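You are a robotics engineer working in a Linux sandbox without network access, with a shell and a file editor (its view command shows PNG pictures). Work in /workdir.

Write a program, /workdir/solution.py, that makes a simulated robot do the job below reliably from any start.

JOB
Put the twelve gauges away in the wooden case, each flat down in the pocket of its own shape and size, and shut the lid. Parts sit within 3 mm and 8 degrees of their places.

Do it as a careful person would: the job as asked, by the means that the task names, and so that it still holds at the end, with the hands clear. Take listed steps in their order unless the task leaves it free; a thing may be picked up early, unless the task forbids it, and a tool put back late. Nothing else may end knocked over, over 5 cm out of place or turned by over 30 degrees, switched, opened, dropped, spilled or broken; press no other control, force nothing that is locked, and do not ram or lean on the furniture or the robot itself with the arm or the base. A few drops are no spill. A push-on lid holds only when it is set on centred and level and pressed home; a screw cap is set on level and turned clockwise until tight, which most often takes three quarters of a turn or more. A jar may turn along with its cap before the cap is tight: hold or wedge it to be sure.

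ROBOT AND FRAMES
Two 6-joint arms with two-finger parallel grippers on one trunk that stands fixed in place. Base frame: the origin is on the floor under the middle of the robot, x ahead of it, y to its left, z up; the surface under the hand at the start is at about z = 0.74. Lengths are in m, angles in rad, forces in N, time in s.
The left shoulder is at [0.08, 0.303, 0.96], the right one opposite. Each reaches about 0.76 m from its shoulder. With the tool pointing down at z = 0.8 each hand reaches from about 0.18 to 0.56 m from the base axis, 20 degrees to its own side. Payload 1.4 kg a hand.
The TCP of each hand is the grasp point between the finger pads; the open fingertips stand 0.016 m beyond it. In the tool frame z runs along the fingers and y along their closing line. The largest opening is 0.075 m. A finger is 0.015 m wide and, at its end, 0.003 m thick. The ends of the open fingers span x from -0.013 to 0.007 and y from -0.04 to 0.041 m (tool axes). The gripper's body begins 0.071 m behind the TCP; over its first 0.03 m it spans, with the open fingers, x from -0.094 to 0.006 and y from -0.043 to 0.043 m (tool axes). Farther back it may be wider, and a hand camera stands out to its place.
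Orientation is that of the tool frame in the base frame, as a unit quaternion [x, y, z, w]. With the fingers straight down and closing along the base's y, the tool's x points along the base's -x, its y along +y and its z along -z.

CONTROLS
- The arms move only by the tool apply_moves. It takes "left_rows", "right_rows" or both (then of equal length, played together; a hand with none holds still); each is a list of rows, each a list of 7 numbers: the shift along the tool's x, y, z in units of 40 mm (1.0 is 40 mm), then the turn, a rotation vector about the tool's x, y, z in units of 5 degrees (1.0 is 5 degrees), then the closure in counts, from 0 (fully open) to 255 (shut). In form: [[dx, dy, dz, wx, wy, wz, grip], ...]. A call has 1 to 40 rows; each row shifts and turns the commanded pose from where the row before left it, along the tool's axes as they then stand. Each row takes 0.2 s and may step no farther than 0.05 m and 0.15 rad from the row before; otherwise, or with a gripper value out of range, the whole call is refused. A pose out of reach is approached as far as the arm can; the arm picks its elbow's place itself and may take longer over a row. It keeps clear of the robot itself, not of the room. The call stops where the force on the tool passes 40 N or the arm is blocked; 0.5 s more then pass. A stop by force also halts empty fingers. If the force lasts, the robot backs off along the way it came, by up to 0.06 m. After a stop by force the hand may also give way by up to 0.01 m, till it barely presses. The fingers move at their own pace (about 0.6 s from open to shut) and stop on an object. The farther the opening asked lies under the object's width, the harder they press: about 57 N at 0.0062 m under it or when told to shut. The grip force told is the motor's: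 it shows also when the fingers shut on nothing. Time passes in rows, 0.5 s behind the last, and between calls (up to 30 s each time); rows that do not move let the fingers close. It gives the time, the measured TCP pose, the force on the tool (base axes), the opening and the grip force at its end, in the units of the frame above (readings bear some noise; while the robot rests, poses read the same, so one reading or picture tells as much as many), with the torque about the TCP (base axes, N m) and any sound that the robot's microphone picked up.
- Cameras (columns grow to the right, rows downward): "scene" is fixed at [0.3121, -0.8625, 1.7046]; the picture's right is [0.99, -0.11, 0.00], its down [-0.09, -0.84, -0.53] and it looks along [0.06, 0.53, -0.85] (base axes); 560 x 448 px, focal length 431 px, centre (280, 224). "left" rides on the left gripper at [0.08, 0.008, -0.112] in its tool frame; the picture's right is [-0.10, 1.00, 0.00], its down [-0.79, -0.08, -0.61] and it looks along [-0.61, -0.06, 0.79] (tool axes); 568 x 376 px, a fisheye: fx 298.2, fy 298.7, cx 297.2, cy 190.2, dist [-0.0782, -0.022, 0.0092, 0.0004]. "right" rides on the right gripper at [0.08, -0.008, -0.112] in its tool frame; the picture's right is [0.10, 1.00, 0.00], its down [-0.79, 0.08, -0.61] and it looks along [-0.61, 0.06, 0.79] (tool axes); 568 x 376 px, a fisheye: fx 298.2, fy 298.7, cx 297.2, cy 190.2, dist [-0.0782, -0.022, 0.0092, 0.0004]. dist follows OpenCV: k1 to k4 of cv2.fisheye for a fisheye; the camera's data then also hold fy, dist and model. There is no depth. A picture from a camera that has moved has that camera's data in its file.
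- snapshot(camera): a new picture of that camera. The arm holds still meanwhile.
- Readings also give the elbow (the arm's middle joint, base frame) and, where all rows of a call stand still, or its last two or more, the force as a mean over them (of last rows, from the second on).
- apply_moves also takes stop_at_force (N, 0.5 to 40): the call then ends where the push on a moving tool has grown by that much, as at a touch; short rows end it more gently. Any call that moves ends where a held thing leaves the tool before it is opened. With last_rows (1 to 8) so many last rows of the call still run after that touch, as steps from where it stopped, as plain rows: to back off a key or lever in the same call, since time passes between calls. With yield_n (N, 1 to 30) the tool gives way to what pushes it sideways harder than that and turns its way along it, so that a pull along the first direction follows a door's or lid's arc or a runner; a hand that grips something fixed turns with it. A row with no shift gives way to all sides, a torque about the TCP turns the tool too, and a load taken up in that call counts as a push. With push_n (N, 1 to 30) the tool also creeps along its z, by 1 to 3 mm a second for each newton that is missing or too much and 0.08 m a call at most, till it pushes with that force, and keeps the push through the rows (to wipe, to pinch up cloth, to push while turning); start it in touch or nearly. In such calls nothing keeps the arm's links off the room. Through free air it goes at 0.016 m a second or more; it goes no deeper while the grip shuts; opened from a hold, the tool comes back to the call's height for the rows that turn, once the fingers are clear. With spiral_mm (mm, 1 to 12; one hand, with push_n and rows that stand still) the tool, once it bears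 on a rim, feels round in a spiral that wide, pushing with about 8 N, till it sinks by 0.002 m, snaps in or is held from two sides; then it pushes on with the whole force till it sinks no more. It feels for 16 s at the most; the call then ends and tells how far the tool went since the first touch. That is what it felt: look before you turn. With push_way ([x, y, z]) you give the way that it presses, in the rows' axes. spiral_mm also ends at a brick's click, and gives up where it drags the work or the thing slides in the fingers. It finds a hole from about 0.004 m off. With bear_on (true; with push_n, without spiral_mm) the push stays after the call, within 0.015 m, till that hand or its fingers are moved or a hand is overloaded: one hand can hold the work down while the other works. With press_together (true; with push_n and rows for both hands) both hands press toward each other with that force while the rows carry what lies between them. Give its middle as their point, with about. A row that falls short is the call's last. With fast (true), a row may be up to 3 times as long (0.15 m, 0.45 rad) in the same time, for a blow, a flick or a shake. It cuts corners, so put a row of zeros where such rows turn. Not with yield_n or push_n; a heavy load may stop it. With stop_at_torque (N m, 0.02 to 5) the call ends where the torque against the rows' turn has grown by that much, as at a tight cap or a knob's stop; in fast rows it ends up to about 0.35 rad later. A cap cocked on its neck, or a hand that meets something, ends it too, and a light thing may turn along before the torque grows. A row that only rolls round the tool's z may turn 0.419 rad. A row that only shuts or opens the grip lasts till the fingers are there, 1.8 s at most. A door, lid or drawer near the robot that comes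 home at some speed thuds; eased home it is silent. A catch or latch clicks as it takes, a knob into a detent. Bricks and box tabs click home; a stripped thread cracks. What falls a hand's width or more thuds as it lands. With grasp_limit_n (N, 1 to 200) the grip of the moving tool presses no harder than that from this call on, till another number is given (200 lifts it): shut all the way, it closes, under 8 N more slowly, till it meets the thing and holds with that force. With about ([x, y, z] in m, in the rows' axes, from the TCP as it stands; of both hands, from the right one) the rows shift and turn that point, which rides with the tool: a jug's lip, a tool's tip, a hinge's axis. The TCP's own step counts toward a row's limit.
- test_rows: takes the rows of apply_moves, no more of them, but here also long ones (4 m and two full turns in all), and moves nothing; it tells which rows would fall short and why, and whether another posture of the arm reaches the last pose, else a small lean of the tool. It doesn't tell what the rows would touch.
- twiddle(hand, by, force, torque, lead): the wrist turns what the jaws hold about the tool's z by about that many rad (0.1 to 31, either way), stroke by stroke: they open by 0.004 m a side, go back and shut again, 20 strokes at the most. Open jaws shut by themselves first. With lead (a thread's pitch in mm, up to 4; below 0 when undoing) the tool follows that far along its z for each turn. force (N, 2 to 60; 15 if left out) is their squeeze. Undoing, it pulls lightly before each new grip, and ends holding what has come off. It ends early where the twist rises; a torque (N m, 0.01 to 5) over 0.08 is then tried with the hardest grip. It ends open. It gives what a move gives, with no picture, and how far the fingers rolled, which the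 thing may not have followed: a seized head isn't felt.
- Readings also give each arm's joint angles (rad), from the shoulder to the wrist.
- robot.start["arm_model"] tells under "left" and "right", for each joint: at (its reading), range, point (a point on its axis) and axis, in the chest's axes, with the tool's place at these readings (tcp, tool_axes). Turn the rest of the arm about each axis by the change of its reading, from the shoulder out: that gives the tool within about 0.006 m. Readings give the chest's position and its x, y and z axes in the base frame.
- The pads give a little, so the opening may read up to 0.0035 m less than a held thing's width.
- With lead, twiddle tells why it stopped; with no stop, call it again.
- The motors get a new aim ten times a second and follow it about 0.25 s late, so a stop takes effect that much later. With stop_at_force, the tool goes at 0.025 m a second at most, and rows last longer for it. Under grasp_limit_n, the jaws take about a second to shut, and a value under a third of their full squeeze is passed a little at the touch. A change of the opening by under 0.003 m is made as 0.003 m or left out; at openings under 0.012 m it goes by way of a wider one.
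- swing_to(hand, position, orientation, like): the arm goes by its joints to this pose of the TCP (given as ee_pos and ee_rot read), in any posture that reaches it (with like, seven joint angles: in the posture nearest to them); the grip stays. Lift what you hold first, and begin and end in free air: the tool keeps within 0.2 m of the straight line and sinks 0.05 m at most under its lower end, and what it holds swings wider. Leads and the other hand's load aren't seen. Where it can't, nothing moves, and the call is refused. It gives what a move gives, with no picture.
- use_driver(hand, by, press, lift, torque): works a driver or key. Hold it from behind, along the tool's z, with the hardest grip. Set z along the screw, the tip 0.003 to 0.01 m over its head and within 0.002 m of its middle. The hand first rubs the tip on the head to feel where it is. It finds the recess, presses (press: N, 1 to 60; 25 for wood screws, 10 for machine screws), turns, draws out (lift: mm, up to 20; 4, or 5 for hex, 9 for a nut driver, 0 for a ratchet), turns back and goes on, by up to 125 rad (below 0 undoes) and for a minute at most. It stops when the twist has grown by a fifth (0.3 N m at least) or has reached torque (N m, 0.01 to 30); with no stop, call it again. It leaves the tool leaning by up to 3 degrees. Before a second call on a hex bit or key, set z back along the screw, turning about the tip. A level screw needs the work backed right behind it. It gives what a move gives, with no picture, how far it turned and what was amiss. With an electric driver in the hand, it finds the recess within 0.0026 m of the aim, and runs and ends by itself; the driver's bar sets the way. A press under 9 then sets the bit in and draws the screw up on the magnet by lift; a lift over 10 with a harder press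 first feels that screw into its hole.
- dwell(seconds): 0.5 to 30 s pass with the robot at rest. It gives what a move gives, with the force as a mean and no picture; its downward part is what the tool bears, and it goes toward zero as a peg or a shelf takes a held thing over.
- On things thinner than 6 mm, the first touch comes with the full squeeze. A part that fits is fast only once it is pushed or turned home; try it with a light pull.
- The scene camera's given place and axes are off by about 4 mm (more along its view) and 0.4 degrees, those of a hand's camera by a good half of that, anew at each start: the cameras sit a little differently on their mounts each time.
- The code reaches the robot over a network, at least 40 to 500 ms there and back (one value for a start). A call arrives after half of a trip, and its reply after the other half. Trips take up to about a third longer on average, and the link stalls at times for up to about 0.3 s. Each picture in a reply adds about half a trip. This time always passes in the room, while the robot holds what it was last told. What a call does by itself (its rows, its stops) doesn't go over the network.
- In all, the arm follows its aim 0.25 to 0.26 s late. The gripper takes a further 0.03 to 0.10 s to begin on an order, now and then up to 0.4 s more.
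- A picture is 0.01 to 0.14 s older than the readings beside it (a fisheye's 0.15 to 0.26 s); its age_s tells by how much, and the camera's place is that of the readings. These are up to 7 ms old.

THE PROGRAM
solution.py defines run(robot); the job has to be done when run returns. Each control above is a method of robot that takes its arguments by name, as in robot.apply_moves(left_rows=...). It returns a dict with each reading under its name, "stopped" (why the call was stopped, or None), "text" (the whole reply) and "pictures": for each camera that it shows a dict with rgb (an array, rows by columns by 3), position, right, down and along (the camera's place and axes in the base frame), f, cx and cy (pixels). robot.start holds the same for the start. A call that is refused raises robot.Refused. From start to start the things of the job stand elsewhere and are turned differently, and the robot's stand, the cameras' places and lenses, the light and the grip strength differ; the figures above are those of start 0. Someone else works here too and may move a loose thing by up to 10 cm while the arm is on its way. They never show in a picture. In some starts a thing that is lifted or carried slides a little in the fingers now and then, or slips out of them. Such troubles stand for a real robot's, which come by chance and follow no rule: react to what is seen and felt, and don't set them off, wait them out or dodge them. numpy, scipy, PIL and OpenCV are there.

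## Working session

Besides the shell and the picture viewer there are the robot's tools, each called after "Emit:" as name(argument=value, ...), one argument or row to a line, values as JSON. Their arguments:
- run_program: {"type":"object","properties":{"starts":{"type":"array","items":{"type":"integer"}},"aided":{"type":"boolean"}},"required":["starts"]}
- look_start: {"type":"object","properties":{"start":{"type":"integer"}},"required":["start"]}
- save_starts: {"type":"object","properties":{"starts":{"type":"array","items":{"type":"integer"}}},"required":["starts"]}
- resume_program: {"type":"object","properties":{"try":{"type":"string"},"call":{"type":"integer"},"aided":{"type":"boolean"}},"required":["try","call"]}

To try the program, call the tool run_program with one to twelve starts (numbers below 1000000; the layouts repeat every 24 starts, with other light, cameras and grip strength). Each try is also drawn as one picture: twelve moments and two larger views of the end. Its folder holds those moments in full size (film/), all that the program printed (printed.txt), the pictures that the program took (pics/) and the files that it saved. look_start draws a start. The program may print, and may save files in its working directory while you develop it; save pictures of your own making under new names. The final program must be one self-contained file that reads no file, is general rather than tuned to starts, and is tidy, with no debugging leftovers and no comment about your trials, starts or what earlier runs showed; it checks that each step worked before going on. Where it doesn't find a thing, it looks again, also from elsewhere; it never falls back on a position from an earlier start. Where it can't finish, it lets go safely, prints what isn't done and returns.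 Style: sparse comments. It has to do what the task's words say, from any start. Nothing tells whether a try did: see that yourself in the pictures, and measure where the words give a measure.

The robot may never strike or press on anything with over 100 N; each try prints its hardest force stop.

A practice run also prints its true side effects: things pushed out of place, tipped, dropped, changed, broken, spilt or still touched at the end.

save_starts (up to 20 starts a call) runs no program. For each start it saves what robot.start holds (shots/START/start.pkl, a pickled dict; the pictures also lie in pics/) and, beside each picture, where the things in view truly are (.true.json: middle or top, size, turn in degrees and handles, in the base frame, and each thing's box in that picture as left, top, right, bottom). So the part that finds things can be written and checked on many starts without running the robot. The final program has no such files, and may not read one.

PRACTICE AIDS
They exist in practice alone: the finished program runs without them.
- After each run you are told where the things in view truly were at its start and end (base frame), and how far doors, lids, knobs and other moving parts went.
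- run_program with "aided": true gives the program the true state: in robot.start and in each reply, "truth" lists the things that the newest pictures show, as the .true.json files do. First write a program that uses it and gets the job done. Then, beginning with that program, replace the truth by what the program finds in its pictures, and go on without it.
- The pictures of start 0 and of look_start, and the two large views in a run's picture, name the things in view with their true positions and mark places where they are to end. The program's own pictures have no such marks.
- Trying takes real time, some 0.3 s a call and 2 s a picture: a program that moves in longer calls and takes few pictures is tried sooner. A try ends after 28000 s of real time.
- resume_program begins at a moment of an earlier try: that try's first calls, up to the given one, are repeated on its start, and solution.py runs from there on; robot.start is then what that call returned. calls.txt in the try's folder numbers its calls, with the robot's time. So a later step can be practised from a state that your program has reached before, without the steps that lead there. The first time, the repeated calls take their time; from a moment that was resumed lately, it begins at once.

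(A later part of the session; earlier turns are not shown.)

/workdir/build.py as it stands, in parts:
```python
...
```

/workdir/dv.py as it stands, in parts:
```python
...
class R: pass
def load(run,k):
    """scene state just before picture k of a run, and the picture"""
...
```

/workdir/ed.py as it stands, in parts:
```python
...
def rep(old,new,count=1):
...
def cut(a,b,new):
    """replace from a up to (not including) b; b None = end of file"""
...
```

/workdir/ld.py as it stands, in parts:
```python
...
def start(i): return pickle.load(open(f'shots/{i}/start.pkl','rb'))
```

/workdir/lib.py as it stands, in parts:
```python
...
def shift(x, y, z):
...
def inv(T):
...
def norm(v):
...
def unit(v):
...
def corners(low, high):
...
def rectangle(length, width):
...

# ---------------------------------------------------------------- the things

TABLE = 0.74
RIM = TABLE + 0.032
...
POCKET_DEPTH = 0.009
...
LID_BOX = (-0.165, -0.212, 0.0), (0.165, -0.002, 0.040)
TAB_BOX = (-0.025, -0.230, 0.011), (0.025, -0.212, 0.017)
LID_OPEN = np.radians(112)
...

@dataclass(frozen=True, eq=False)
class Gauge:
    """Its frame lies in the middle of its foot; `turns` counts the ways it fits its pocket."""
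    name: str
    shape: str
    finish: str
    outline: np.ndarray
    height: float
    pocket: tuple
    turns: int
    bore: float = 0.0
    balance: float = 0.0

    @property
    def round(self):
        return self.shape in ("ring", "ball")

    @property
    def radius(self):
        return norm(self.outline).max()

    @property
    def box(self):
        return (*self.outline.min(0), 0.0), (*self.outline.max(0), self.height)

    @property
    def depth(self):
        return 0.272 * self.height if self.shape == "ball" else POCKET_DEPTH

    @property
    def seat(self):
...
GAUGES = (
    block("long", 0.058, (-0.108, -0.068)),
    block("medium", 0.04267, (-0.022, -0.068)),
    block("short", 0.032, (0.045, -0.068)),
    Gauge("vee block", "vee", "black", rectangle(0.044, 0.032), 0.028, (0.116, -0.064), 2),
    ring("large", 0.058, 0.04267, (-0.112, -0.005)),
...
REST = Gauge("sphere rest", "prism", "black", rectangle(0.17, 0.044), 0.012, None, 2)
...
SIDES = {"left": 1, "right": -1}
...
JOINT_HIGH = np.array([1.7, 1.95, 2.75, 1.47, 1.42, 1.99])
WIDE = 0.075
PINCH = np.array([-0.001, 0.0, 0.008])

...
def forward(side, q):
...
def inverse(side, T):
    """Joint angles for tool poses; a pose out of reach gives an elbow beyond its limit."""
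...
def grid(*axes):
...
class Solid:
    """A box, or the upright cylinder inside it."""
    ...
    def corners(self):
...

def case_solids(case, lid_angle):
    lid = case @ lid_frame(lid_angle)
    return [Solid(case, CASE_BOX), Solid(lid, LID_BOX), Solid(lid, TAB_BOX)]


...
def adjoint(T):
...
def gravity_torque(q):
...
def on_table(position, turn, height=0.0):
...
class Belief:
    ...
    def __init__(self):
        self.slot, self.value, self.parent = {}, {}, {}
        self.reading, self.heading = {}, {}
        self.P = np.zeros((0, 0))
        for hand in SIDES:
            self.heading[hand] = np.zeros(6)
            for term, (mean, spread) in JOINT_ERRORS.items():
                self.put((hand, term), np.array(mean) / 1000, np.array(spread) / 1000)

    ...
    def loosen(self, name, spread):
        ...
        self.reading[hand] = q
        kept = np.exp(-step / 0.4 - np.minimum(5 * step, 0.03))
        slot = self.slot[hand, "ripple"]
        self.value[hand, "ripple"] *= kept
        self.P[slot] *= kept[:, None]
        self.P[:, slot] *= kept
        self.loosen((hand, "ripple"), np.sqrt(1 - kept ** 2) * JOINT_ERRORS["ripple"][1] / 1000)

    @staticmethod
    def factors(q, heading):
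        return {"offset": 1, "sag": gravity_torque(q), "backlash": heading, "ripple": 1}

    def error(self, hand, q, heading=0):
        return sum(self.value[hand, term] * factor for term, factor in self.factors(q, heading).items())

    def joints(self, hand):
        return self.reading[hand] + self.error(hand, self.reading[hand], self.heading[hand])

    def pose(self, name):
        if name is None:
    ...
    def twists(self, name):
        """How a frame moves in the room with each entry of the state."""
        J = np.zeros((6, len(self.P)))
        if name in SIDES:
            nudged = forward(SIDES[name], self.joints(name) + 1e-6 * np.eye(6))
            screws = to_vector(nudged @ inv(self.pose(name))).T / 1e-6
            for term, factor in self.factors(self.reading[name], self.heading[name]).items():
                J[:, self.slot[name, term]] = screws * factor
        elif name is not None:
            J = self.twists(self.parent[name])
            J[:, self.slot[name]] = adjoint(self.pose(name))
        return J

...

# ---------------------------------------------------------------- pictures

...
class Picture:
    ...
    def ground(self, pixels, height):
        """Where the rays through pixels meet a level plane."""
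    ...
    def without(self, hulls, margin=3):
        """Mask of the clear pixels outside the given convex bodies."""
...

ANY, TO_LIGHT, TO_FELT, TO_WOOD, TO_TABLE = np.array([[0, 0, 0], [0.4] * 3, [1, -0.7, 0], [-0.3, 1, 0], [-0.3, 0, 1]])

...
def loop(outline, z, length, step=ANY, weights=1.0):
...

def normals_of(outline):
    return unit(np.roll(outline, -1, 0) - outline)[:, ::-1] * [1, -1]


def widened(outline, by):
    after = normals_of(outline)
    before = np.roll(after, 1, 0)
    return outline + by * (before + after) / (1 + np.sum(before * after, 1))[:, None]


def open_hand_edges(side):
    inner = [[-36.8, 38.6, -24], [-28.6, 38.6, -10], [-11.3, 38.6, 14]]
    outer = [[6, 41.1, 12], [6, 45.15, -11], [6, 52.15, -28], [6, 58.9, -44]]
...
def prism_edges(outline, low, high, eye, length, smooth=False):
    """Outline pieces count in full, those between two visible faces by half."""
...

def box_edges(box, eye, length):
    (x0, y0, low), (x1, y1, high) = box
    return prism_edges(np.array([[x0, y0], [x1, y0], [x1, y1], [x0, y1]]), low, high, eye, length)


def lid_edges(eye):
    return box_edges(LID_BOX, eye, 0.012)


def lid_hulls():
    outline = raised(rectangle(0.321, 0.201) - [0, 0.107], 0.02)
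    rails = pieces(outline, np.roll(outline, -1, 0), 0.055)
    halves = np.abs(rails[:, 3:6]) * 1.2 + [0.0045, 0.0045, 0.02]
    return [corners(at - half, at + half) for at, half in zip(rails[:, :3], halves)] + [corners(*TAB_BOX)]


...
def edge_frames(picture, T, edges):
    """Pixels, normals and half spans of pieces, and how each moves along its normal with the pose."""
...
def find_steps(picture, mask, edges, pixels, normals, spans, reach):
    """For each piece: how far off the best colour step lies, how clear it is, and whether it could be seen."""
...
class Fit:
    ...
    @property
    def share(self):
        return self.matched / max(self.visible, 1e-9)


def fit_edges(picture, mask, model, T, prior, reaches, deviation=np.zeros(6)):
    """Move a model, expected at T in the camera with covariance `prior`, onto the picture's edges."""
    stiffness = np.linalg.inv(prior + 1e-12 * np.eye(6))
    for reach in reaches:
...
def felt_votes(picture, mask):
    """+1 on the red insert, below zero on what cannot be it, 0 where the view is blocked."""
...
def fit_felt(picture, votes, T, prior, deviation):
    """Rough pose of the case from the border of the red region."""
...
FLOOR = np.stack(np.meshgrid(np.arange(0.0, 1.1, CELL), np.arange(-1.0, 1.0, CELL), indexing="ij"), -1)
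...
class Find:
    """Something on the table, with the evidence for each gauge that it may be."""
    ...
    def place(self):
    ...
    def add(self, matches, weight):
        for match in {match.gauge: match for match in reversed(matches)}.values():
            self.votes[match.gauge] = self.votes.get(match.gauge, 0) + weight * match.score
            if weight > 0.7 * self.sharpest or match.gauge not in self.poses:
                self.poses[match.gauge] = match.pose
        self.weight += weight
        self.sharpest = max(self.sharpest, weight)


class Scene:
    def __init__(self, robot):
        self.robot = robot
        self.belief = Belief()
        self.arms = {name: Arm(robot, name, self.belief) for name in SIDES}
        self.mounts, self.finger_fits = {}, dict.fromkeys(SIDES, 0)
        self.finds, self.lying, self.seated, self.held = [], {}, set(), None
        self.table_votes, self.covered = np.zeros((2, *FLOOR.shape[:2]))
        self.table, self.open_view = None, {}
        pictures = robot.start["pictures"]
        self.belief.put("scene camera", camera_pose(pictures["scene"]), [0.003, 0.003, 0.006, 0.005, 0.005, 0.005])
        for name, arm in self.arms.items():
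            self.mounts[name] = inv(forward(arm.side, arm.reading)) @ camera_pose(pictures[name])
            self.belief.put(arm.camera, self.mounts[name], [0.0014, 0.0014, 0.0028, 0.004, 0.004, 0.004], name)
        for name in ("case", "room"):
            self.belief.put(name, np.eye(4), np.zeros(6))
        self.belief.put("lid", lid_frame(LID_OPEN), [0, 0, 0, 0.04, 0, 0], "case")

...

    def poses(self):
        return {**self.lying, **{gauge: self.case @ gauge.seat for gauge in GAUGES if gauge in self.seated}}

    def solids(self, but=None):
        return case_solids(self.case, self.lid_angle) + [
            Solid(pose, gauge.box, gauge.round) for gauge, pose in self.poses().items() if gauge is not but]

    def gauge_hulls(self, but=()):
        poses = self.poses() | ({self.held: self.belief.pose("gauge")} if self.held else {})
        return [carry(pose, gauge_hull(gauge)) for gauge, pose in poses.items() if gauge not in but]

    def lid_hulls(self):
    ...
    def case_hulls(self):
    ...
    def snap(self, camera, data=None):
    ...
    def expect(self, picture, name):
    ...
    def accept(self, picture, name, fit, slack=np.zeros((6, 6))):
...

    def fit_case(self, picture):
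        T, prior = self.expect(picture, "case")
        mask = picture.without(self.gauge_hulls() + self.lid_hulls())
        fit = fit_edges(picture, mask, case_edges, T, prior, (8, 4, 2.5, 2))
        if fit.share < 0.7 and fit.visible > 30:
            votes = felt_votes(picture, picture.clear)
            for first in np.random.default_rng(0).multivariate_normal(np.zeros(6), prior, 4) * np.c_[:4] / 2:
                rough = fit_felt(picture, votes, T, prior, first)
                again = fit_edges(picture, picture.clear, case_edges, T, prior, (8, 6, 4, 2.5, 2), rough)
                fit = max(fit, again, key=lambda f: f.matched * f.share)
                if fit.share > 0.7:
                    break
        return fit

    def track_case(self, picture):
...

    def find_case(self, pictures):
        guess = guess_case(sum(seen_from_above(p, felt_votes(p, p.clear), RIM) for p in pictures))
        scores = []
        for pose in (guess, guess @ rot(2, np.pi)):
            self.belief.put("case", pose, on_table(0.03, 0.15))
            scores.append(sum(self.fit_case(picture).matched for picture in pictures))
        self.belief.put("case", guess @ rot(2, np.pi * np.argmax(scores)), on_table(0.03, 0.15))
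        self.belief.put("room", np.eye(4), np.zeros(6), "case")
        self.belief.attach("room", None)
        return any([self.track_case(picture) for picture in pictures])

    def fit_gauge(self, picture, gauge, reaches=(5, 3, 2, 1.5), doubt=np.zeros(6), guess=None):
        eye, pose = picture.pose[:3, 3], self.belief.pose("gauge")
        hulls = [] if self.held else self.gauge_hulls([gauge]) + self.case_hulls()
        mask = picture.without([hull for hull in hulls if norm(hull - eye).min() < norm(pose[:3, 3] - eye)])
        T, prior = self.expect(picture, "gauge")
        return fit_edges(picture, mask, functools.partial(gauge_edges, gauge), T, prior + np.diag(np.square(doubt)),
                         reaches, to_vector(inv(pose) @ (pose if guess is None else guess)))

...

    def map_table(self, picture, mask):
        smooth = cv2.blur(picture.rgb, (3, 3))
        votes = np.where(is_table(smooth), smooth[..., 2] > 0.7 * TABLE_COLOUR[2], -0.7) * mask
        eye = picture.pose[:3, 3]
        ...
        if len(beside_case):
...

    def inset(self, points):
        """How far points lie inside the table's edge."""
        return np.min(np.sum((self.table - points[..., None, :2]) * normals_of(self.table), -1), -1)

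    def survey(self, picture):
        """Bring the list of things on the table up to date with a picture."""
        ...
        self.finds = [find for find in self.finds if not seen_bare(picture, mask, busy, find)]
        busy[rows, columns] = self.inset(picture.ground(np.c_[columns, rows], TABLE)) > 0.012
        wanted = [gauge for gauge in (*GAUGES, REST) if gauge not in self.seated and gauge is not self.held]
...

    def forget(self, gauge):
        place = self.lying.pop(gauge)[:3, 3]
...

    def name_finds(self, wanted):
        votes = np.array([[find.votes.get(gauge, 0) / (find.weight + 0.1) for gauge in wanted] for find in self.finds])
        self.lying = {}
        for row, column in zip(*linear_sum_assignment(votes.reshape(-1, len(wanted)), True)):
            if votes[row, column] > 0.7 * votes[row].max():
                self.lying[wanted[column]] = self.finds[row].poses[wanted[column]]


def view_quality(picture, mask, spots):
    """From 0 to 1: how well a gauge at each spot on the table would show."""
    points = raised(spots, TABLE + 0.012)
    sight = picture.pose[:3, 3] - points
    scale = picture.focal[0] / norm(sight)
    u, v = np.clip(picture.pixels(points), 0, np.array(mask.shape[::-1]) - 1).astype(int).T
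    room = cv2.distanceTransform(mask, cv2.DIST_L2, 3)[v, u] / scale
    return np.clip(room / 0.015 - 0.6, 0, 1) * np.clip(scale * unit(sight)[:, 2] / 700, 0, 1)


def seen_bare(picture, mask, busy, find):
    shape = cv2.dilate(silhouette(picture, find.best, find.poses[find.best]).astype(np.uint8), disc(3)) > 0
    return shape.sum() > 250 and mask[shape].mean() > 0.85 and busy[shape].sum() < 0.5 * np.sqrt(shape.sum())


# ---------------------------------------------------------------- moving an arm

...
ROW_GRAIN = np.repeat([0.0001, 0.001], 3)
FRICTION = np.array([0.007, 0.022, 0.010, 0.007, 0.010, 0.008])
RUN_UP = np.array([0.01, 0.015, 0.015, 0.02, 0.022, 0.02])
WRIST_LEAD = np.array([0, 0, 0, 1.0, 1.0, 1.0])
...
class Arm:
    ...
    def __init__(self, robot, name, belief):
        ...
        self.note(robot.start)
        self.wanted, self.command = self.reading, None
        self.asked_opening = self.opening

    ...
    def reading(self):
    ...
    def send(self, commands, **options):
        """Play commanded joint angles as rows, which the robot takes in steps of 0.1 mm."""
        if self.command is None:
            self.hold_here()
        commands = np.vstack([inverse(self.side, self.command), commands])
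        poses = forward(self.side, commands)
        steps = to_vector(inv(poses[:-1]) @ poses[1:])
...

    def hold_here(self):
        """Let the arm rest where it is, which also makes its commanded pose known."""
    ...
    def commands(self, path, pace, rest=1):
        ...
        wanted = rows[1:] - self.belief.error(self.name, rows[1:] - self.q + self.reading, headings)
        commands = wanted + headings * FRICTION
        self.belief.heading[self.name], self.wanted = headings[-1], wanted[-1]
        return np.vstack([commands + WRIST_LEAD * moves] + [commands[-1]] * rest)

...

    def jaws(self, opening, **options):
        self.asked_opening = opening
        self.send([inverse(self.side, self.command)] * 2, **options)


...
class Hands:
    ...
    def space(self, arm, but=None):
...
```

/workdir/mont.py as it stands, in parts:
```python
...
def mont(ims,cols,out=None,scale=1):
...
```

View /workdir/v/m.png

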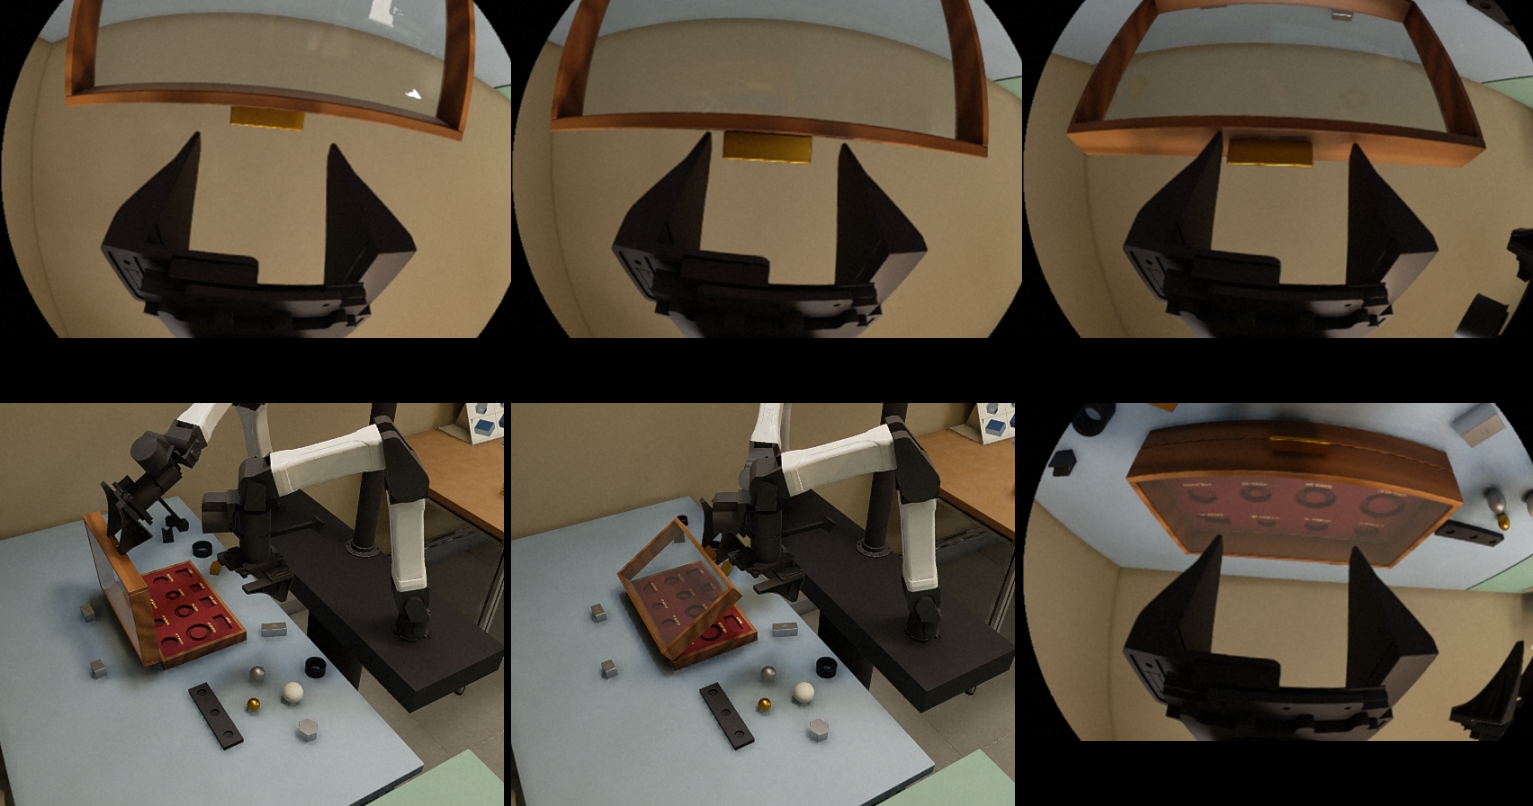

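```bash
cd /workdir && python3 - <<'E'
from ed import *
rep('''def box_edges(box, eye, length):
    (x0, y0, low), (x1, y1, high) = box
    return prism_edges(np.array([[x0, y0], [x1, y0], [x1, y1], [x0, y1]]), low, high, eye, length)


def lid_edges(eye):
    return box_edges(LID_BOX, eye, 0.012)
''','''def lid_edges(eye):
    """The outline of the frame, of its window and of its tab."""
    parts = [prism_edges(rectangle(0.05, 0.018) - [0, 0.221], 0.011, 0.017, eye, 0.01)]
    for size, sense in (((0.33, 0.21), -1), ((0.313, 0.193), 1)):
        outline = rectangle(*size) - [0, 0.107]
        wall_seen = sense * np.sum(normals_of(outline) * (eye[:2] - outline), 1) < 0
        parts += [loop(outline, z, 0.012, sense * np.sign(eye[2] - z) * TO_FRAME, 1.0 * (wall_seen != face_seen))
                  for z, face_seen in ((0.0, eye[2] < 0), (0.04, eye[2] > 0.04))]
    return np.vstack(parts)
''')
rep('''ANY, TO_LIGHT, TO_FELT, TO_WOOD, TO_TABLE = np.array([[0, 0, 0], [0.4] * 3, [1, -0.7, 0], [-0.3, 1, 0], [-0.3, 0, 1]])''',
'''ANY, TO_LIGHT, TO_FELT = np.array([[0, 0, 0], [0.4, 0.4, 0.4], [1, -0.7, 0]])
TO_WOOD, TO_TABLE, TO_FRAME = np.array([[-0.3, 1, 0], [-0.3, 0, 1], [0.6, -0.4, -0.8]])''')
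rep('''    def fit_gauge(self''','''    def track_lid(self, picture, doubt=0.0):
        """Measure the lid's angle, which may have changed by up to `doubt`."""
        self.belief.loosen("lid", [0, 0, 0, doubt, 0, 0])
        T, prior = self.expect(picture, "lid")
        turns = [turn for turn in np.arange(-30, 31) * 0.07
                 if abs(turn) <= doubt and -0.1 < self.lid_angle - turn < LID_OPEN + 0.1] or [0]
        fit = max((fit_edges(picture, picture.clear, lid_edges, T, prior, (14, 7, 3, 2), np.eye(6)[3] * turn)
                   for turn in turns), key=lambda fit: fit.matched - 0.2 * fit.visible)
        good = fit.matched > 25 and fit.share > 0.35
        if good:
            self.accept(picture, "lid", fit, np.diag(np.square([0.001] * 3 + [0.006] * 3)))
        return good

    def fit_gauge(self''')
E
python3 build.py >/dev/null; cat > t23.py <<'E'
from dv import *;from ld import *;import json
r=R();r.start=start(22);S=Scene(r);P=[S.snap(c,r.start['pictures'][c]) for c in('scene','left','right')];S.find_case(P)
F=[];acc=S.accept
def a2(p,n,f,*a): F.append((n,round(f.matched),round(f.visible)));acc(p,n,f,*a)
S.accept=a2;S.finger_fits=dict(left=9,right=9);ims=[]
for f in sorted(glob.glob('runs/007_start22/pics/*.json'))[3:]:
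    d=json.load(open(f));d['rgb']=cv2.imread(f[:-4]+'png')[...,::-1];p=S.snap(f[-10:-5].strip('_'),d);F.clear();S.track_case(p);t=time.time();ok=S.track_lid(p,1.0)
    T=S.expect(p,'lid')[0];E=lid_edges(inv(T)[:3,3]);px,n,sp,J=edge_frames(p,T,E);fo,cl,vis=find_steps(p,p.clear,E,px,n,sp,3)
    print(f[-14:-5],ok,'%.1f'%np.degrees(S.lid_angle),F,'%.2f'%(time.time()-t))
    if f[-14:-11] in('008','026','042','027','051','054'):
        im=p.rgb.clip(0,255).astype(np.uint8)[...,::-1].copy()
        for q,a,b,v in zip(px,fo,cl,vis):
            if v: cv2.circle(im,np.round(q).astype(int),1,(0,255,0) if b>.1 and abs(a)<1 else (255,0,255),-1)
        ims.append(im)
mont(ims,3,'v/m.png')
out=[]
for i in range(40):
    r=R();r.start=start(i);S=Scene(r);P=[S.snap(c,r.start['pictures'][c]) for c in('scene','left','right')];S.find_case(P);F.clear();acc=S.accept;S.accept=a2
    S.track_lid(P[0],2);out.append('%.0f%s'%(np.degrees(S.lid_angle),F and F[0][1:]))
print(*out)
E
python3 t23.py
```

```text
001_scene True 111.9 [('case', 463, 480), ('lid', 78, 196)] 0.50
004_right True 111.5 [('lid', 79, 108)] 0.53
008_right True 111.9 [('lid', 74, 106)] 0.51
010_right True 111.9 [('lid', 65, 96)] 0.53
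011_scene True 111.9 [('case', 459, 480), ('lid', 53, 143)] 0.48
018_right True 103.3 [('lid', 63, 97)] 0.53
019_scene True 103.5 [('case', 431, 457), ('lid', 80, 154)] 0.50
026_right True 91.7 [('lid', 68, 107)] 0.59
027_scene True 91.1 [('case', 353, 374), ('lid', 95, 168)] 0.61
034_right True 78.6 [('lid', 74, 114)] 0.67
035_scene True 77.6 [('case', 309, 333), ('lid', 101, 174)] 0.70
042_right True 60.5 [('lid', 100, 156)] 0.81
043_scene True 59.4 [('case', 268, 294), ('lid', 96, 180)] 0.96
050_right True 34.1 [('case', 299, 318), ('lid', 92, 186)] 0.78
051_scene True 34.1 [('case', 303, 342), ('lid', 94, 177)] 0.47
054_right True 0.1 [('case', 246, 472), ('lid', 90, 186)] 0.62
-18(72, 168) 112(111, 196) 113(158, 196) 112(124, 196) -19(78, 196) 112(116, 194) 113(104, 196) 112(134, 196) 113(136, 165) 112(134, 172) 112(88, 196) 112(84, 196) 112(70, 88) 112(108, 196) 112(73, 83) 112(80, 196) -20(82, 196) 113(106, 190) 112(86, 196) 112(142, 196) 112(138, 196) 112(168, 196) -11(78, 196) 113(146, 196) -21(68, 158) 112(147, 196) 113(170, 196) 112(70, 196) 112(107, 196) 112(74, 194) 112(138, 196) 112(90, 196) 109(72, 195) 112(140, 196) 8(55, 101) 112(100, 196) 5(96, 196) 112(84, 196) 113(154, 187) 112(103, 196)
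```

View /workdir/v/m.png

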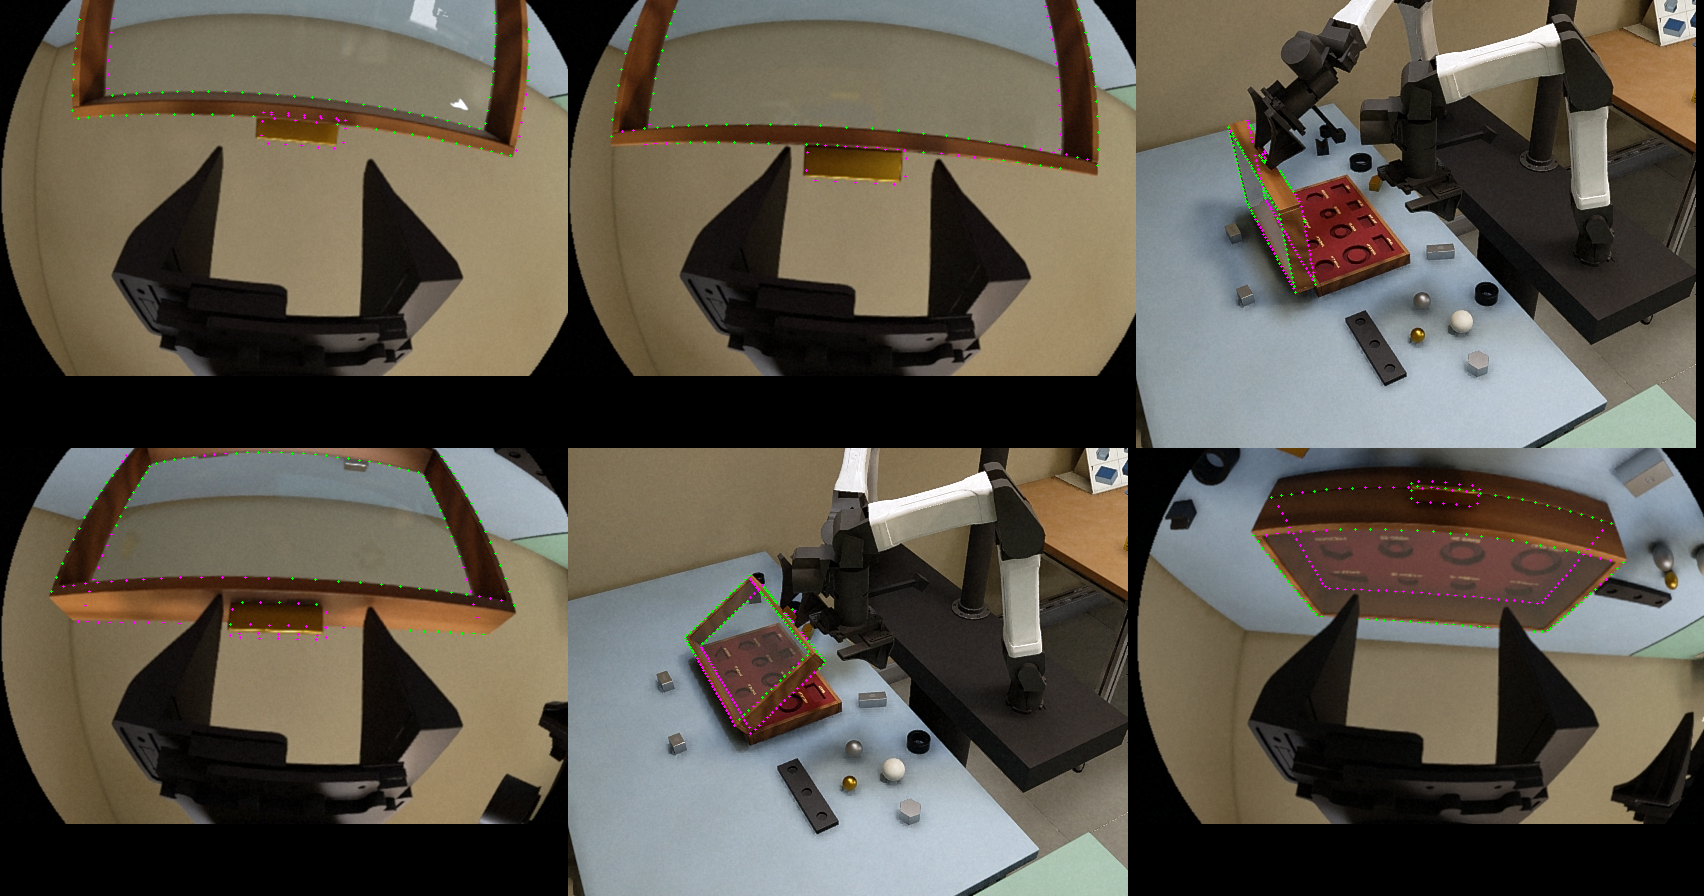

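```bash
cd /workdir && python3 - <<'E'
from ed import *
# ---- geometry
rep("TAB_BOX = (-0.025, -0.230, 0.011)","TAB_BOX = (-0.025, -0.229, 0.011)")
rep("rectangle(0.05, 0.018) - [0, 0.221]","rectangle(0.05, 0.017) - [0, 0.2205]")
rep('''    @property
    def depth(self):
        return 0.272 * self.height if self.shape == "ball" else POCKET_DEPTH
''','''    @property
    def weight(self):
        area = cv2.contourArea(self.outline.astype(np.float32)) - np.pi * self.bore ** 2
        volume = area * self.height * {"ball": 0.67, "vee": 0.87}.get(self.shape, 1)
        return 9.81 * volume * (3900 if self.finish == "white" else 7900)

    @property
    def depth(self):
        return 0.245 * self.height if self.shape == "ball" else POCKET_DEPTH
''')
rep('''def normals_of(outline):
    return unit(np.roll(outline, -1, 0) - outline)[:, ::-1] * [1, -1]


''','')
rep('''# ---------------------------------------------------------------- the things
''','''def normals_of(outline):
    return unit(np.roll(outline, -1, 0) - outline)[:, ::-1] * [1, -1]


def inset(outline, points):
    """How far points lie inside a convex outline."""
    normals = normals_of(outline)
    return np.min(np.sum(outline * normals, 1) - points[..., :2] @ normals.T, -1)


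# ---------------------------------------------------------------- the things
''')
rep('''    def inset(self, points):
        """How far points lie inside the table's edge."""
        return np.min(np.sum((self.table - points[..., None, :2]) * normals_of(self.table), -1), -1)

''','''    def walls(self):
        """Walls may stand just beyond the table and the robot's own space."""
        floor = np.vstack([self.table, corners((-0.25, -0.42), (0.35, 0.42))]).astype(np.float32)
        return Walls(widened(cv2.convexHull(floor)[:, 0].astype(float), 0.06))

''')
rep("self.inset(picture.ground(","inset(self.table, picture.ground(")
rep('''    def solids(self, but=None):
        return case_solids(self.case, self.lid_angle) + [
            Solid(pose, gauge.box, gauge.round) for gauge, pose in self.poses().items() if gauge is not but]
''','''    def solids(self, but=(), case=None, lid_angle=None):
        """The obstacles as they are, or as they would be with the case or its lid moved."""
        case = self.case if case is None else case
        return [*case_solids(case, self.lid_angle if lid_angle is None else lid_angle), self.walls()] + [
            Solid(pose, gauge.box, gauge.round) for gauge, pose in self.poses(case).items() if gauge not in but]
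''')
rep('''    def poses(self):
        return {**self.lying, **{gauge: self.case @ gauge.seat for gauge in GAUGES if gauge in self.seated}}
''','''    @property
    def unseated(self):
        return [gauge for gauge in GAUGES if gauge not in self.seated]

    def poses(self, case):
        return self.lying | {gauge: case @ gauge.seat for gauge in GAUGES if gauge in self.seated}
''')
rep("poses = self.poses() |","poses = self.poses(self.case) |")
rep('''def case_solids(''','''@dataclass
class Walls:
    outline: np.ndarray

    def distance(self, points):
        return inset(self.outline, points)


def case_solids(''')
# ---- lid window edges that are hidden
rep('''        parts += [loop(outline, z, 0.012, sense * np.sign(eye[2] - z) * TO_FRAME, 1.0 * (wall_seen != face_seen))
                  for z, face_seen in ((0.0, eye[2] < 0), (0.04, eye[2] > 0.04))]
''','''        for z, face_seen in ((0.0, eye[2] < 0), (0.04, eye[2] > 0.04)):
            edges = loop(outline, z, 0.012, sense * np.sign(eye[2] - z) * TO_FRAME, 1.0 * (wall_seen != face_seen))
            other_face = edges[:, :3] + (eye - edges[:, :3]) * (0.04 - 2 * z) / (eye[2] - z)
            parts.append(edges[(sense < 0) | (inset(outline, other_face) > 0)])
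''')
# ---- force in belief and commands
rep("self.reading, self.heading = {}, {}\n","self.reading, self.heading, self.force = {}, {}, {}\n")
rep("            self.heading[hand] = np.zeros(6)\n","            self.heading[hand], self.force[hand] = np.zeros(6), np.zeros(3)\n")
rep('''    @staticmethod
    def factors(q, heading):
        return {"offset": 1, "sag": gravity_torque(q), "backlash": heading, "ripple": 1}
''','''    def exerted(self, hand, q):
        """Joint torques that go into the force which the tool is meant to exert."""
        work = forward(SIDES[hand], q[..., None, :] + 1e-5 * np.eye(7, 6))[..., :3, 3] @ self.force[hand]
        return 1e5 * (work[..., :6] - work[..., 6:])

    def factors(self, hand, q, heading):
        return {"offset": 1, "sag": gravity_torque(q) - self.exerted(hand, q), "backlash": heading, "ripple": 1}
''')
rep("self.factors(q, heading)","self.factors(hand, q, heading)")
rep("self.factors(self.reading[name]","self.factors(name, self.reading[name]")
rep("FRICTION = np.array([0.007, 0.022, 0.010, 0.007, 0.010, 0.008])\n","""FRICTION = np.array([0.006, 0.0075, 0.011, 0.0055, 0.0096, 0.007])
LOAD_FRICTION = np.array([0, 0.0015, 0, 0, 0, 0])
DROOP = np.array([0, 0.0004, 0.0006, 0, 0, 0])
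STIFFNESS = np.array([80, 80, 80, 10, 10, 10])
""")
rep('''        commands = wanted + headings * FRICTION
''','''        torques = gravity_torque(wanted)
        commands = wanted + headings * (FRICTION + LOAD_FRICTION * np.abs(torques)) - DROOP * torques
        commands += self.belief.exerted(self.name, wanted) / STIFFNESS
''')
rep('''    def jaws(self, opening, **options):
        self.asked_opening = opening
''','''    def exert(self, force=(0, 0, 0)):
        self.belief.force[self.name] = np.array(force, float)

    def jaws(self, opening, **options):
        self.asked_opening = min(opening, WIDE)
''')
rep('''        self.wanted, self.command = self.reading, None
''','''        self.wanted, self.command = self.reading, forward(self.side, self.reading)
''')
rep('''        if self.command is None:
            self.hold_here()
        commands = np.vstack([inverse(self.side, self.command), commands])
''','''        commands = np.vstack([inverse(self.side, self.command), np.clip(commands, *JOINT_STOPS)])
''')
rep('''WIDE = 0.075
''','''JOINT_STOPS = np.array([[-2.0, -1.2, 0.26, -1.56, -1.56, -2.085], [2.0, 2.05, 2.9, 1.56, 1.56, 2.085]])
WIDE = 0.075
''')
# ---- case and gauge tracking
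cut("    def fit_case(self, picture):","    def find_case(",'''    def fit_case(self, picture, doubt=np.zeros(6)):
        T, prior = self.expect(picture, "case")
        prior = prior + np.diag(doubt ** 2)
        mask = picture.without(self.gauge_hulls() + self.lid_hulls())
        fit = fit_edges(picture, mask, case_edges, T, prior, (8, 4, 2.5, 2))
        if fit.share < 0.7 and fit.visible > 30:
            votes = felt_votes(picture, picture.clear)
            count = 16 if doubt.any() else 4
            firsts = np.random.default_rng(0).multivariate_normal(np.zeros(6), prior, count)
            for first in firsts * np.minimum(np.c_[:count] / 2, 1):
                rough = fit_felt(picture, votes, T, prior, first)
                again = fit_edges(picture, picture.clear, case_edges, T, prior, (8, 6, 4, 2.5, 2), rough)
                fit = max(fit, again, key=lambda f: f.matched * f.share)
                if fit.share > 0.7:
                    break
        return fit

    def track_case(self, picture):
        fit = self.fit_case(picture)
        good = fit.matched > 35 and fit.share > 0.5
        if not good and fit.visible > 150:
            fit = self.fit_case(picture, on_table(0.04, 0.15))
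            good = fit.matched > 100 and fit.share > 0.55
            self.belief.loosen("case", on_table(0.04, 0.15) * good)
        if good:
            self.accept(picture, "case", fit)
        return good

''')
cut("    def fit_gauge(self, picture","    def map_table(",'''    def fit_gauge(self, picture, gauge, strides=np.zeros((0, 6)), spans=()):
        """Fit a gauge where it is expected, and at up to `spans` of the `strides` from there."""
        eye, pose = picture.pose[:3, 3], self.belief.pose("gauge")
        hulls = self.gauge_hulls([gauge, REST]) + (self.case_hulls() if pose[2, 3] < RIM - 0.018 else self.lid_hulls())
        mask = picture.without([hull for hull in hulls if norm(hull - eye).min() < norm(pose[:3, 3] - eye)
                                and not self.held])
        T, prior = self.expect(picture, "gauge")
        fit = functools.partial(fit_edges, picture, mask, functools.partial(gauge_edges, gauge), T)
        near, doubt = fit(prior, (5, 3, 2, 1.5)), 4 * strides.T @ strides
        if near.share > 0.85 or not spans:
            return near, 0
        firsts = np.column_stack(grid(*(np.arange(-span, span + 1) for span in spans))) @ strides
        rough = sorted((fit(prior + doubt, (6,), first) for first in firsts), key=lambda f: -f.score)
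        far = max((fit(prior + doubt, (4, 2, 1.5), f.deviation) for f in rough[:5]), key=lambda f: f.score)
        return (far, doubt) if far.score > near.score + 0.1 * near.visible + 1 else (near, 0)

    def track_gauge(self, picture, gauge):
        strides, spans = np.eye(2, 6) * 0.0045, (2, 2)
        if self.held:
            slips = np.eye(6)[[0, 2, 4]] * np.c_[[0.004, 0.004, 0.12 * (gauge.shape != "ball")]]
            strides, spans = slips @ adjoint(inv(self.belief.value["gauge"]) @ shift(*PINCH)).T, (2, 1, 1)
        fit, doubt = self.fit_gauge(picture, gauge, strides, spans)
        good = fit.share > 0.45 and fit.matched > 5
        if good:
            slot, sight = self.belief.slot["gauge"], inv(self.expect(picture, "gauge")[0])[:3, 3]
            self.belief.P[slot, slot] += doubt
            slack = np.diag(np.square([0.0002] * 3 + [0.012] * 3))
            slack[:3, :3] += 0.02 ** 2 * np.outer(sight, sight)
            self.accept(picture, "gauge", fit, slack)
        return good

    def look(self, camera):
        picture = self.snap(camera)
        self.track_case(picture)
        if self.held and self.belief.parent["gauge"] == camera:
            self.belief.loosen("gauge", [0.0003] * 3 + [0.003] * 3)
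            self.track_gauge(picture, self.held)
        return picture

''')
cut("    def forget(self, gauge):","def view_quality(",'''    def name_finds(self, wanted):
        votes = np.array([[find.votes.get(gauge, 0) / (find.weight + 0.1) for gauge in wanted] for find in self.finds])
        self.lying, self.certain = {}, set()
        for row, column in zip(*linear_sum_assignment(votes.reshape(-1, len(wanted)), True)):
            if votes[row, column] > 0.7 * votes[row].max():
                self.lying[wanted[column]] = self.finds[row].poses[wanted[column]]
                if self.finds[row].weight > 0.35:
                    self.certain.add(wanted[column])

    def remember(self, gauge, pose):
        self.finds.append(Find({gauge: 1.0}, {gauge: pose}, 1.0))
        self.lying[gauge] = pose
        self.certain.add(gauge)

    def forget(self, gauge, place):
        self.finds = [find for find in self.finds if find.best is REST or norm(find.place - place) > 0.024]
        self.lying.pop(gauge, None)
        self.certain.discard(gauge)

    def distrust(self, place, radius):
        self.covered[norm(FLOOR - place[:2]) < radius] = 0


''')
rep("self.finds, self.lying, self.seated, self.held = [], {}, set(), None","self.finds, self.lying, self.certain, self.seated, self.held = [], {}, set(), set(), None")
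rep("self.sharpest = max(self.sharpest, weight)","self.sharpest = max(0.8 * self.sharpest, weight)")
rep('''    def share(self):
        return self.matched / max(self.visible, 1e-9)
''','''    def share(self):
        return self.matched / max(self.visible, 1e-9)

    @property
    def score(self):
        return self.matched - 0.35 * self.visible
''')
rep("key=lambda fit: fit.matched - 0.2 * fit.visible)","key=lambda f: f.score)")
E
cat ed.py; python3 - <<'E'
import pickle
m=pickle.load(open('/workdir/shots/0/start.pkl','rb'))['arm_model']
for h in m: print(h,[j['range'] for j in (m[h]['joints'] if 'joints' in m[h] else m[h])])
E
```

```text
import glob
def rep(old,new,count=1):
    hits=[f for f in sorted(glob.glob('/workdir/src/*.py')) if old in open(f).read()]
    n=sum(open(f).read().count(old) for f in hits)
    if n==0 or (count and n!=count): print('!! %d matches:'%n,old[:70]);return
    for f in hits: s=open(f).read();open(f,'w').write(s.replace(old,new))
def cut(a,b,new):
    """replace from a up to (not including) b; b None = end of file"""
    hits=[f for f in sorted(glob.glob('/workdir/src/*.py')) if a in open(f).read()]
    if len(hits)!=1: print('!! %d files:'%len(hits),a[:70]);return
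    s=open(hits[0]).read();i=s.index(a);j=len(s) if b is None else s.index(b,i+1);open(hits[0],'w').write(s[:i]+new+s[j:])Traceback (most recent call last):
  File "<stdin>", line 3, in <module>
TypeError: string indices must be integers, not 'str'
```

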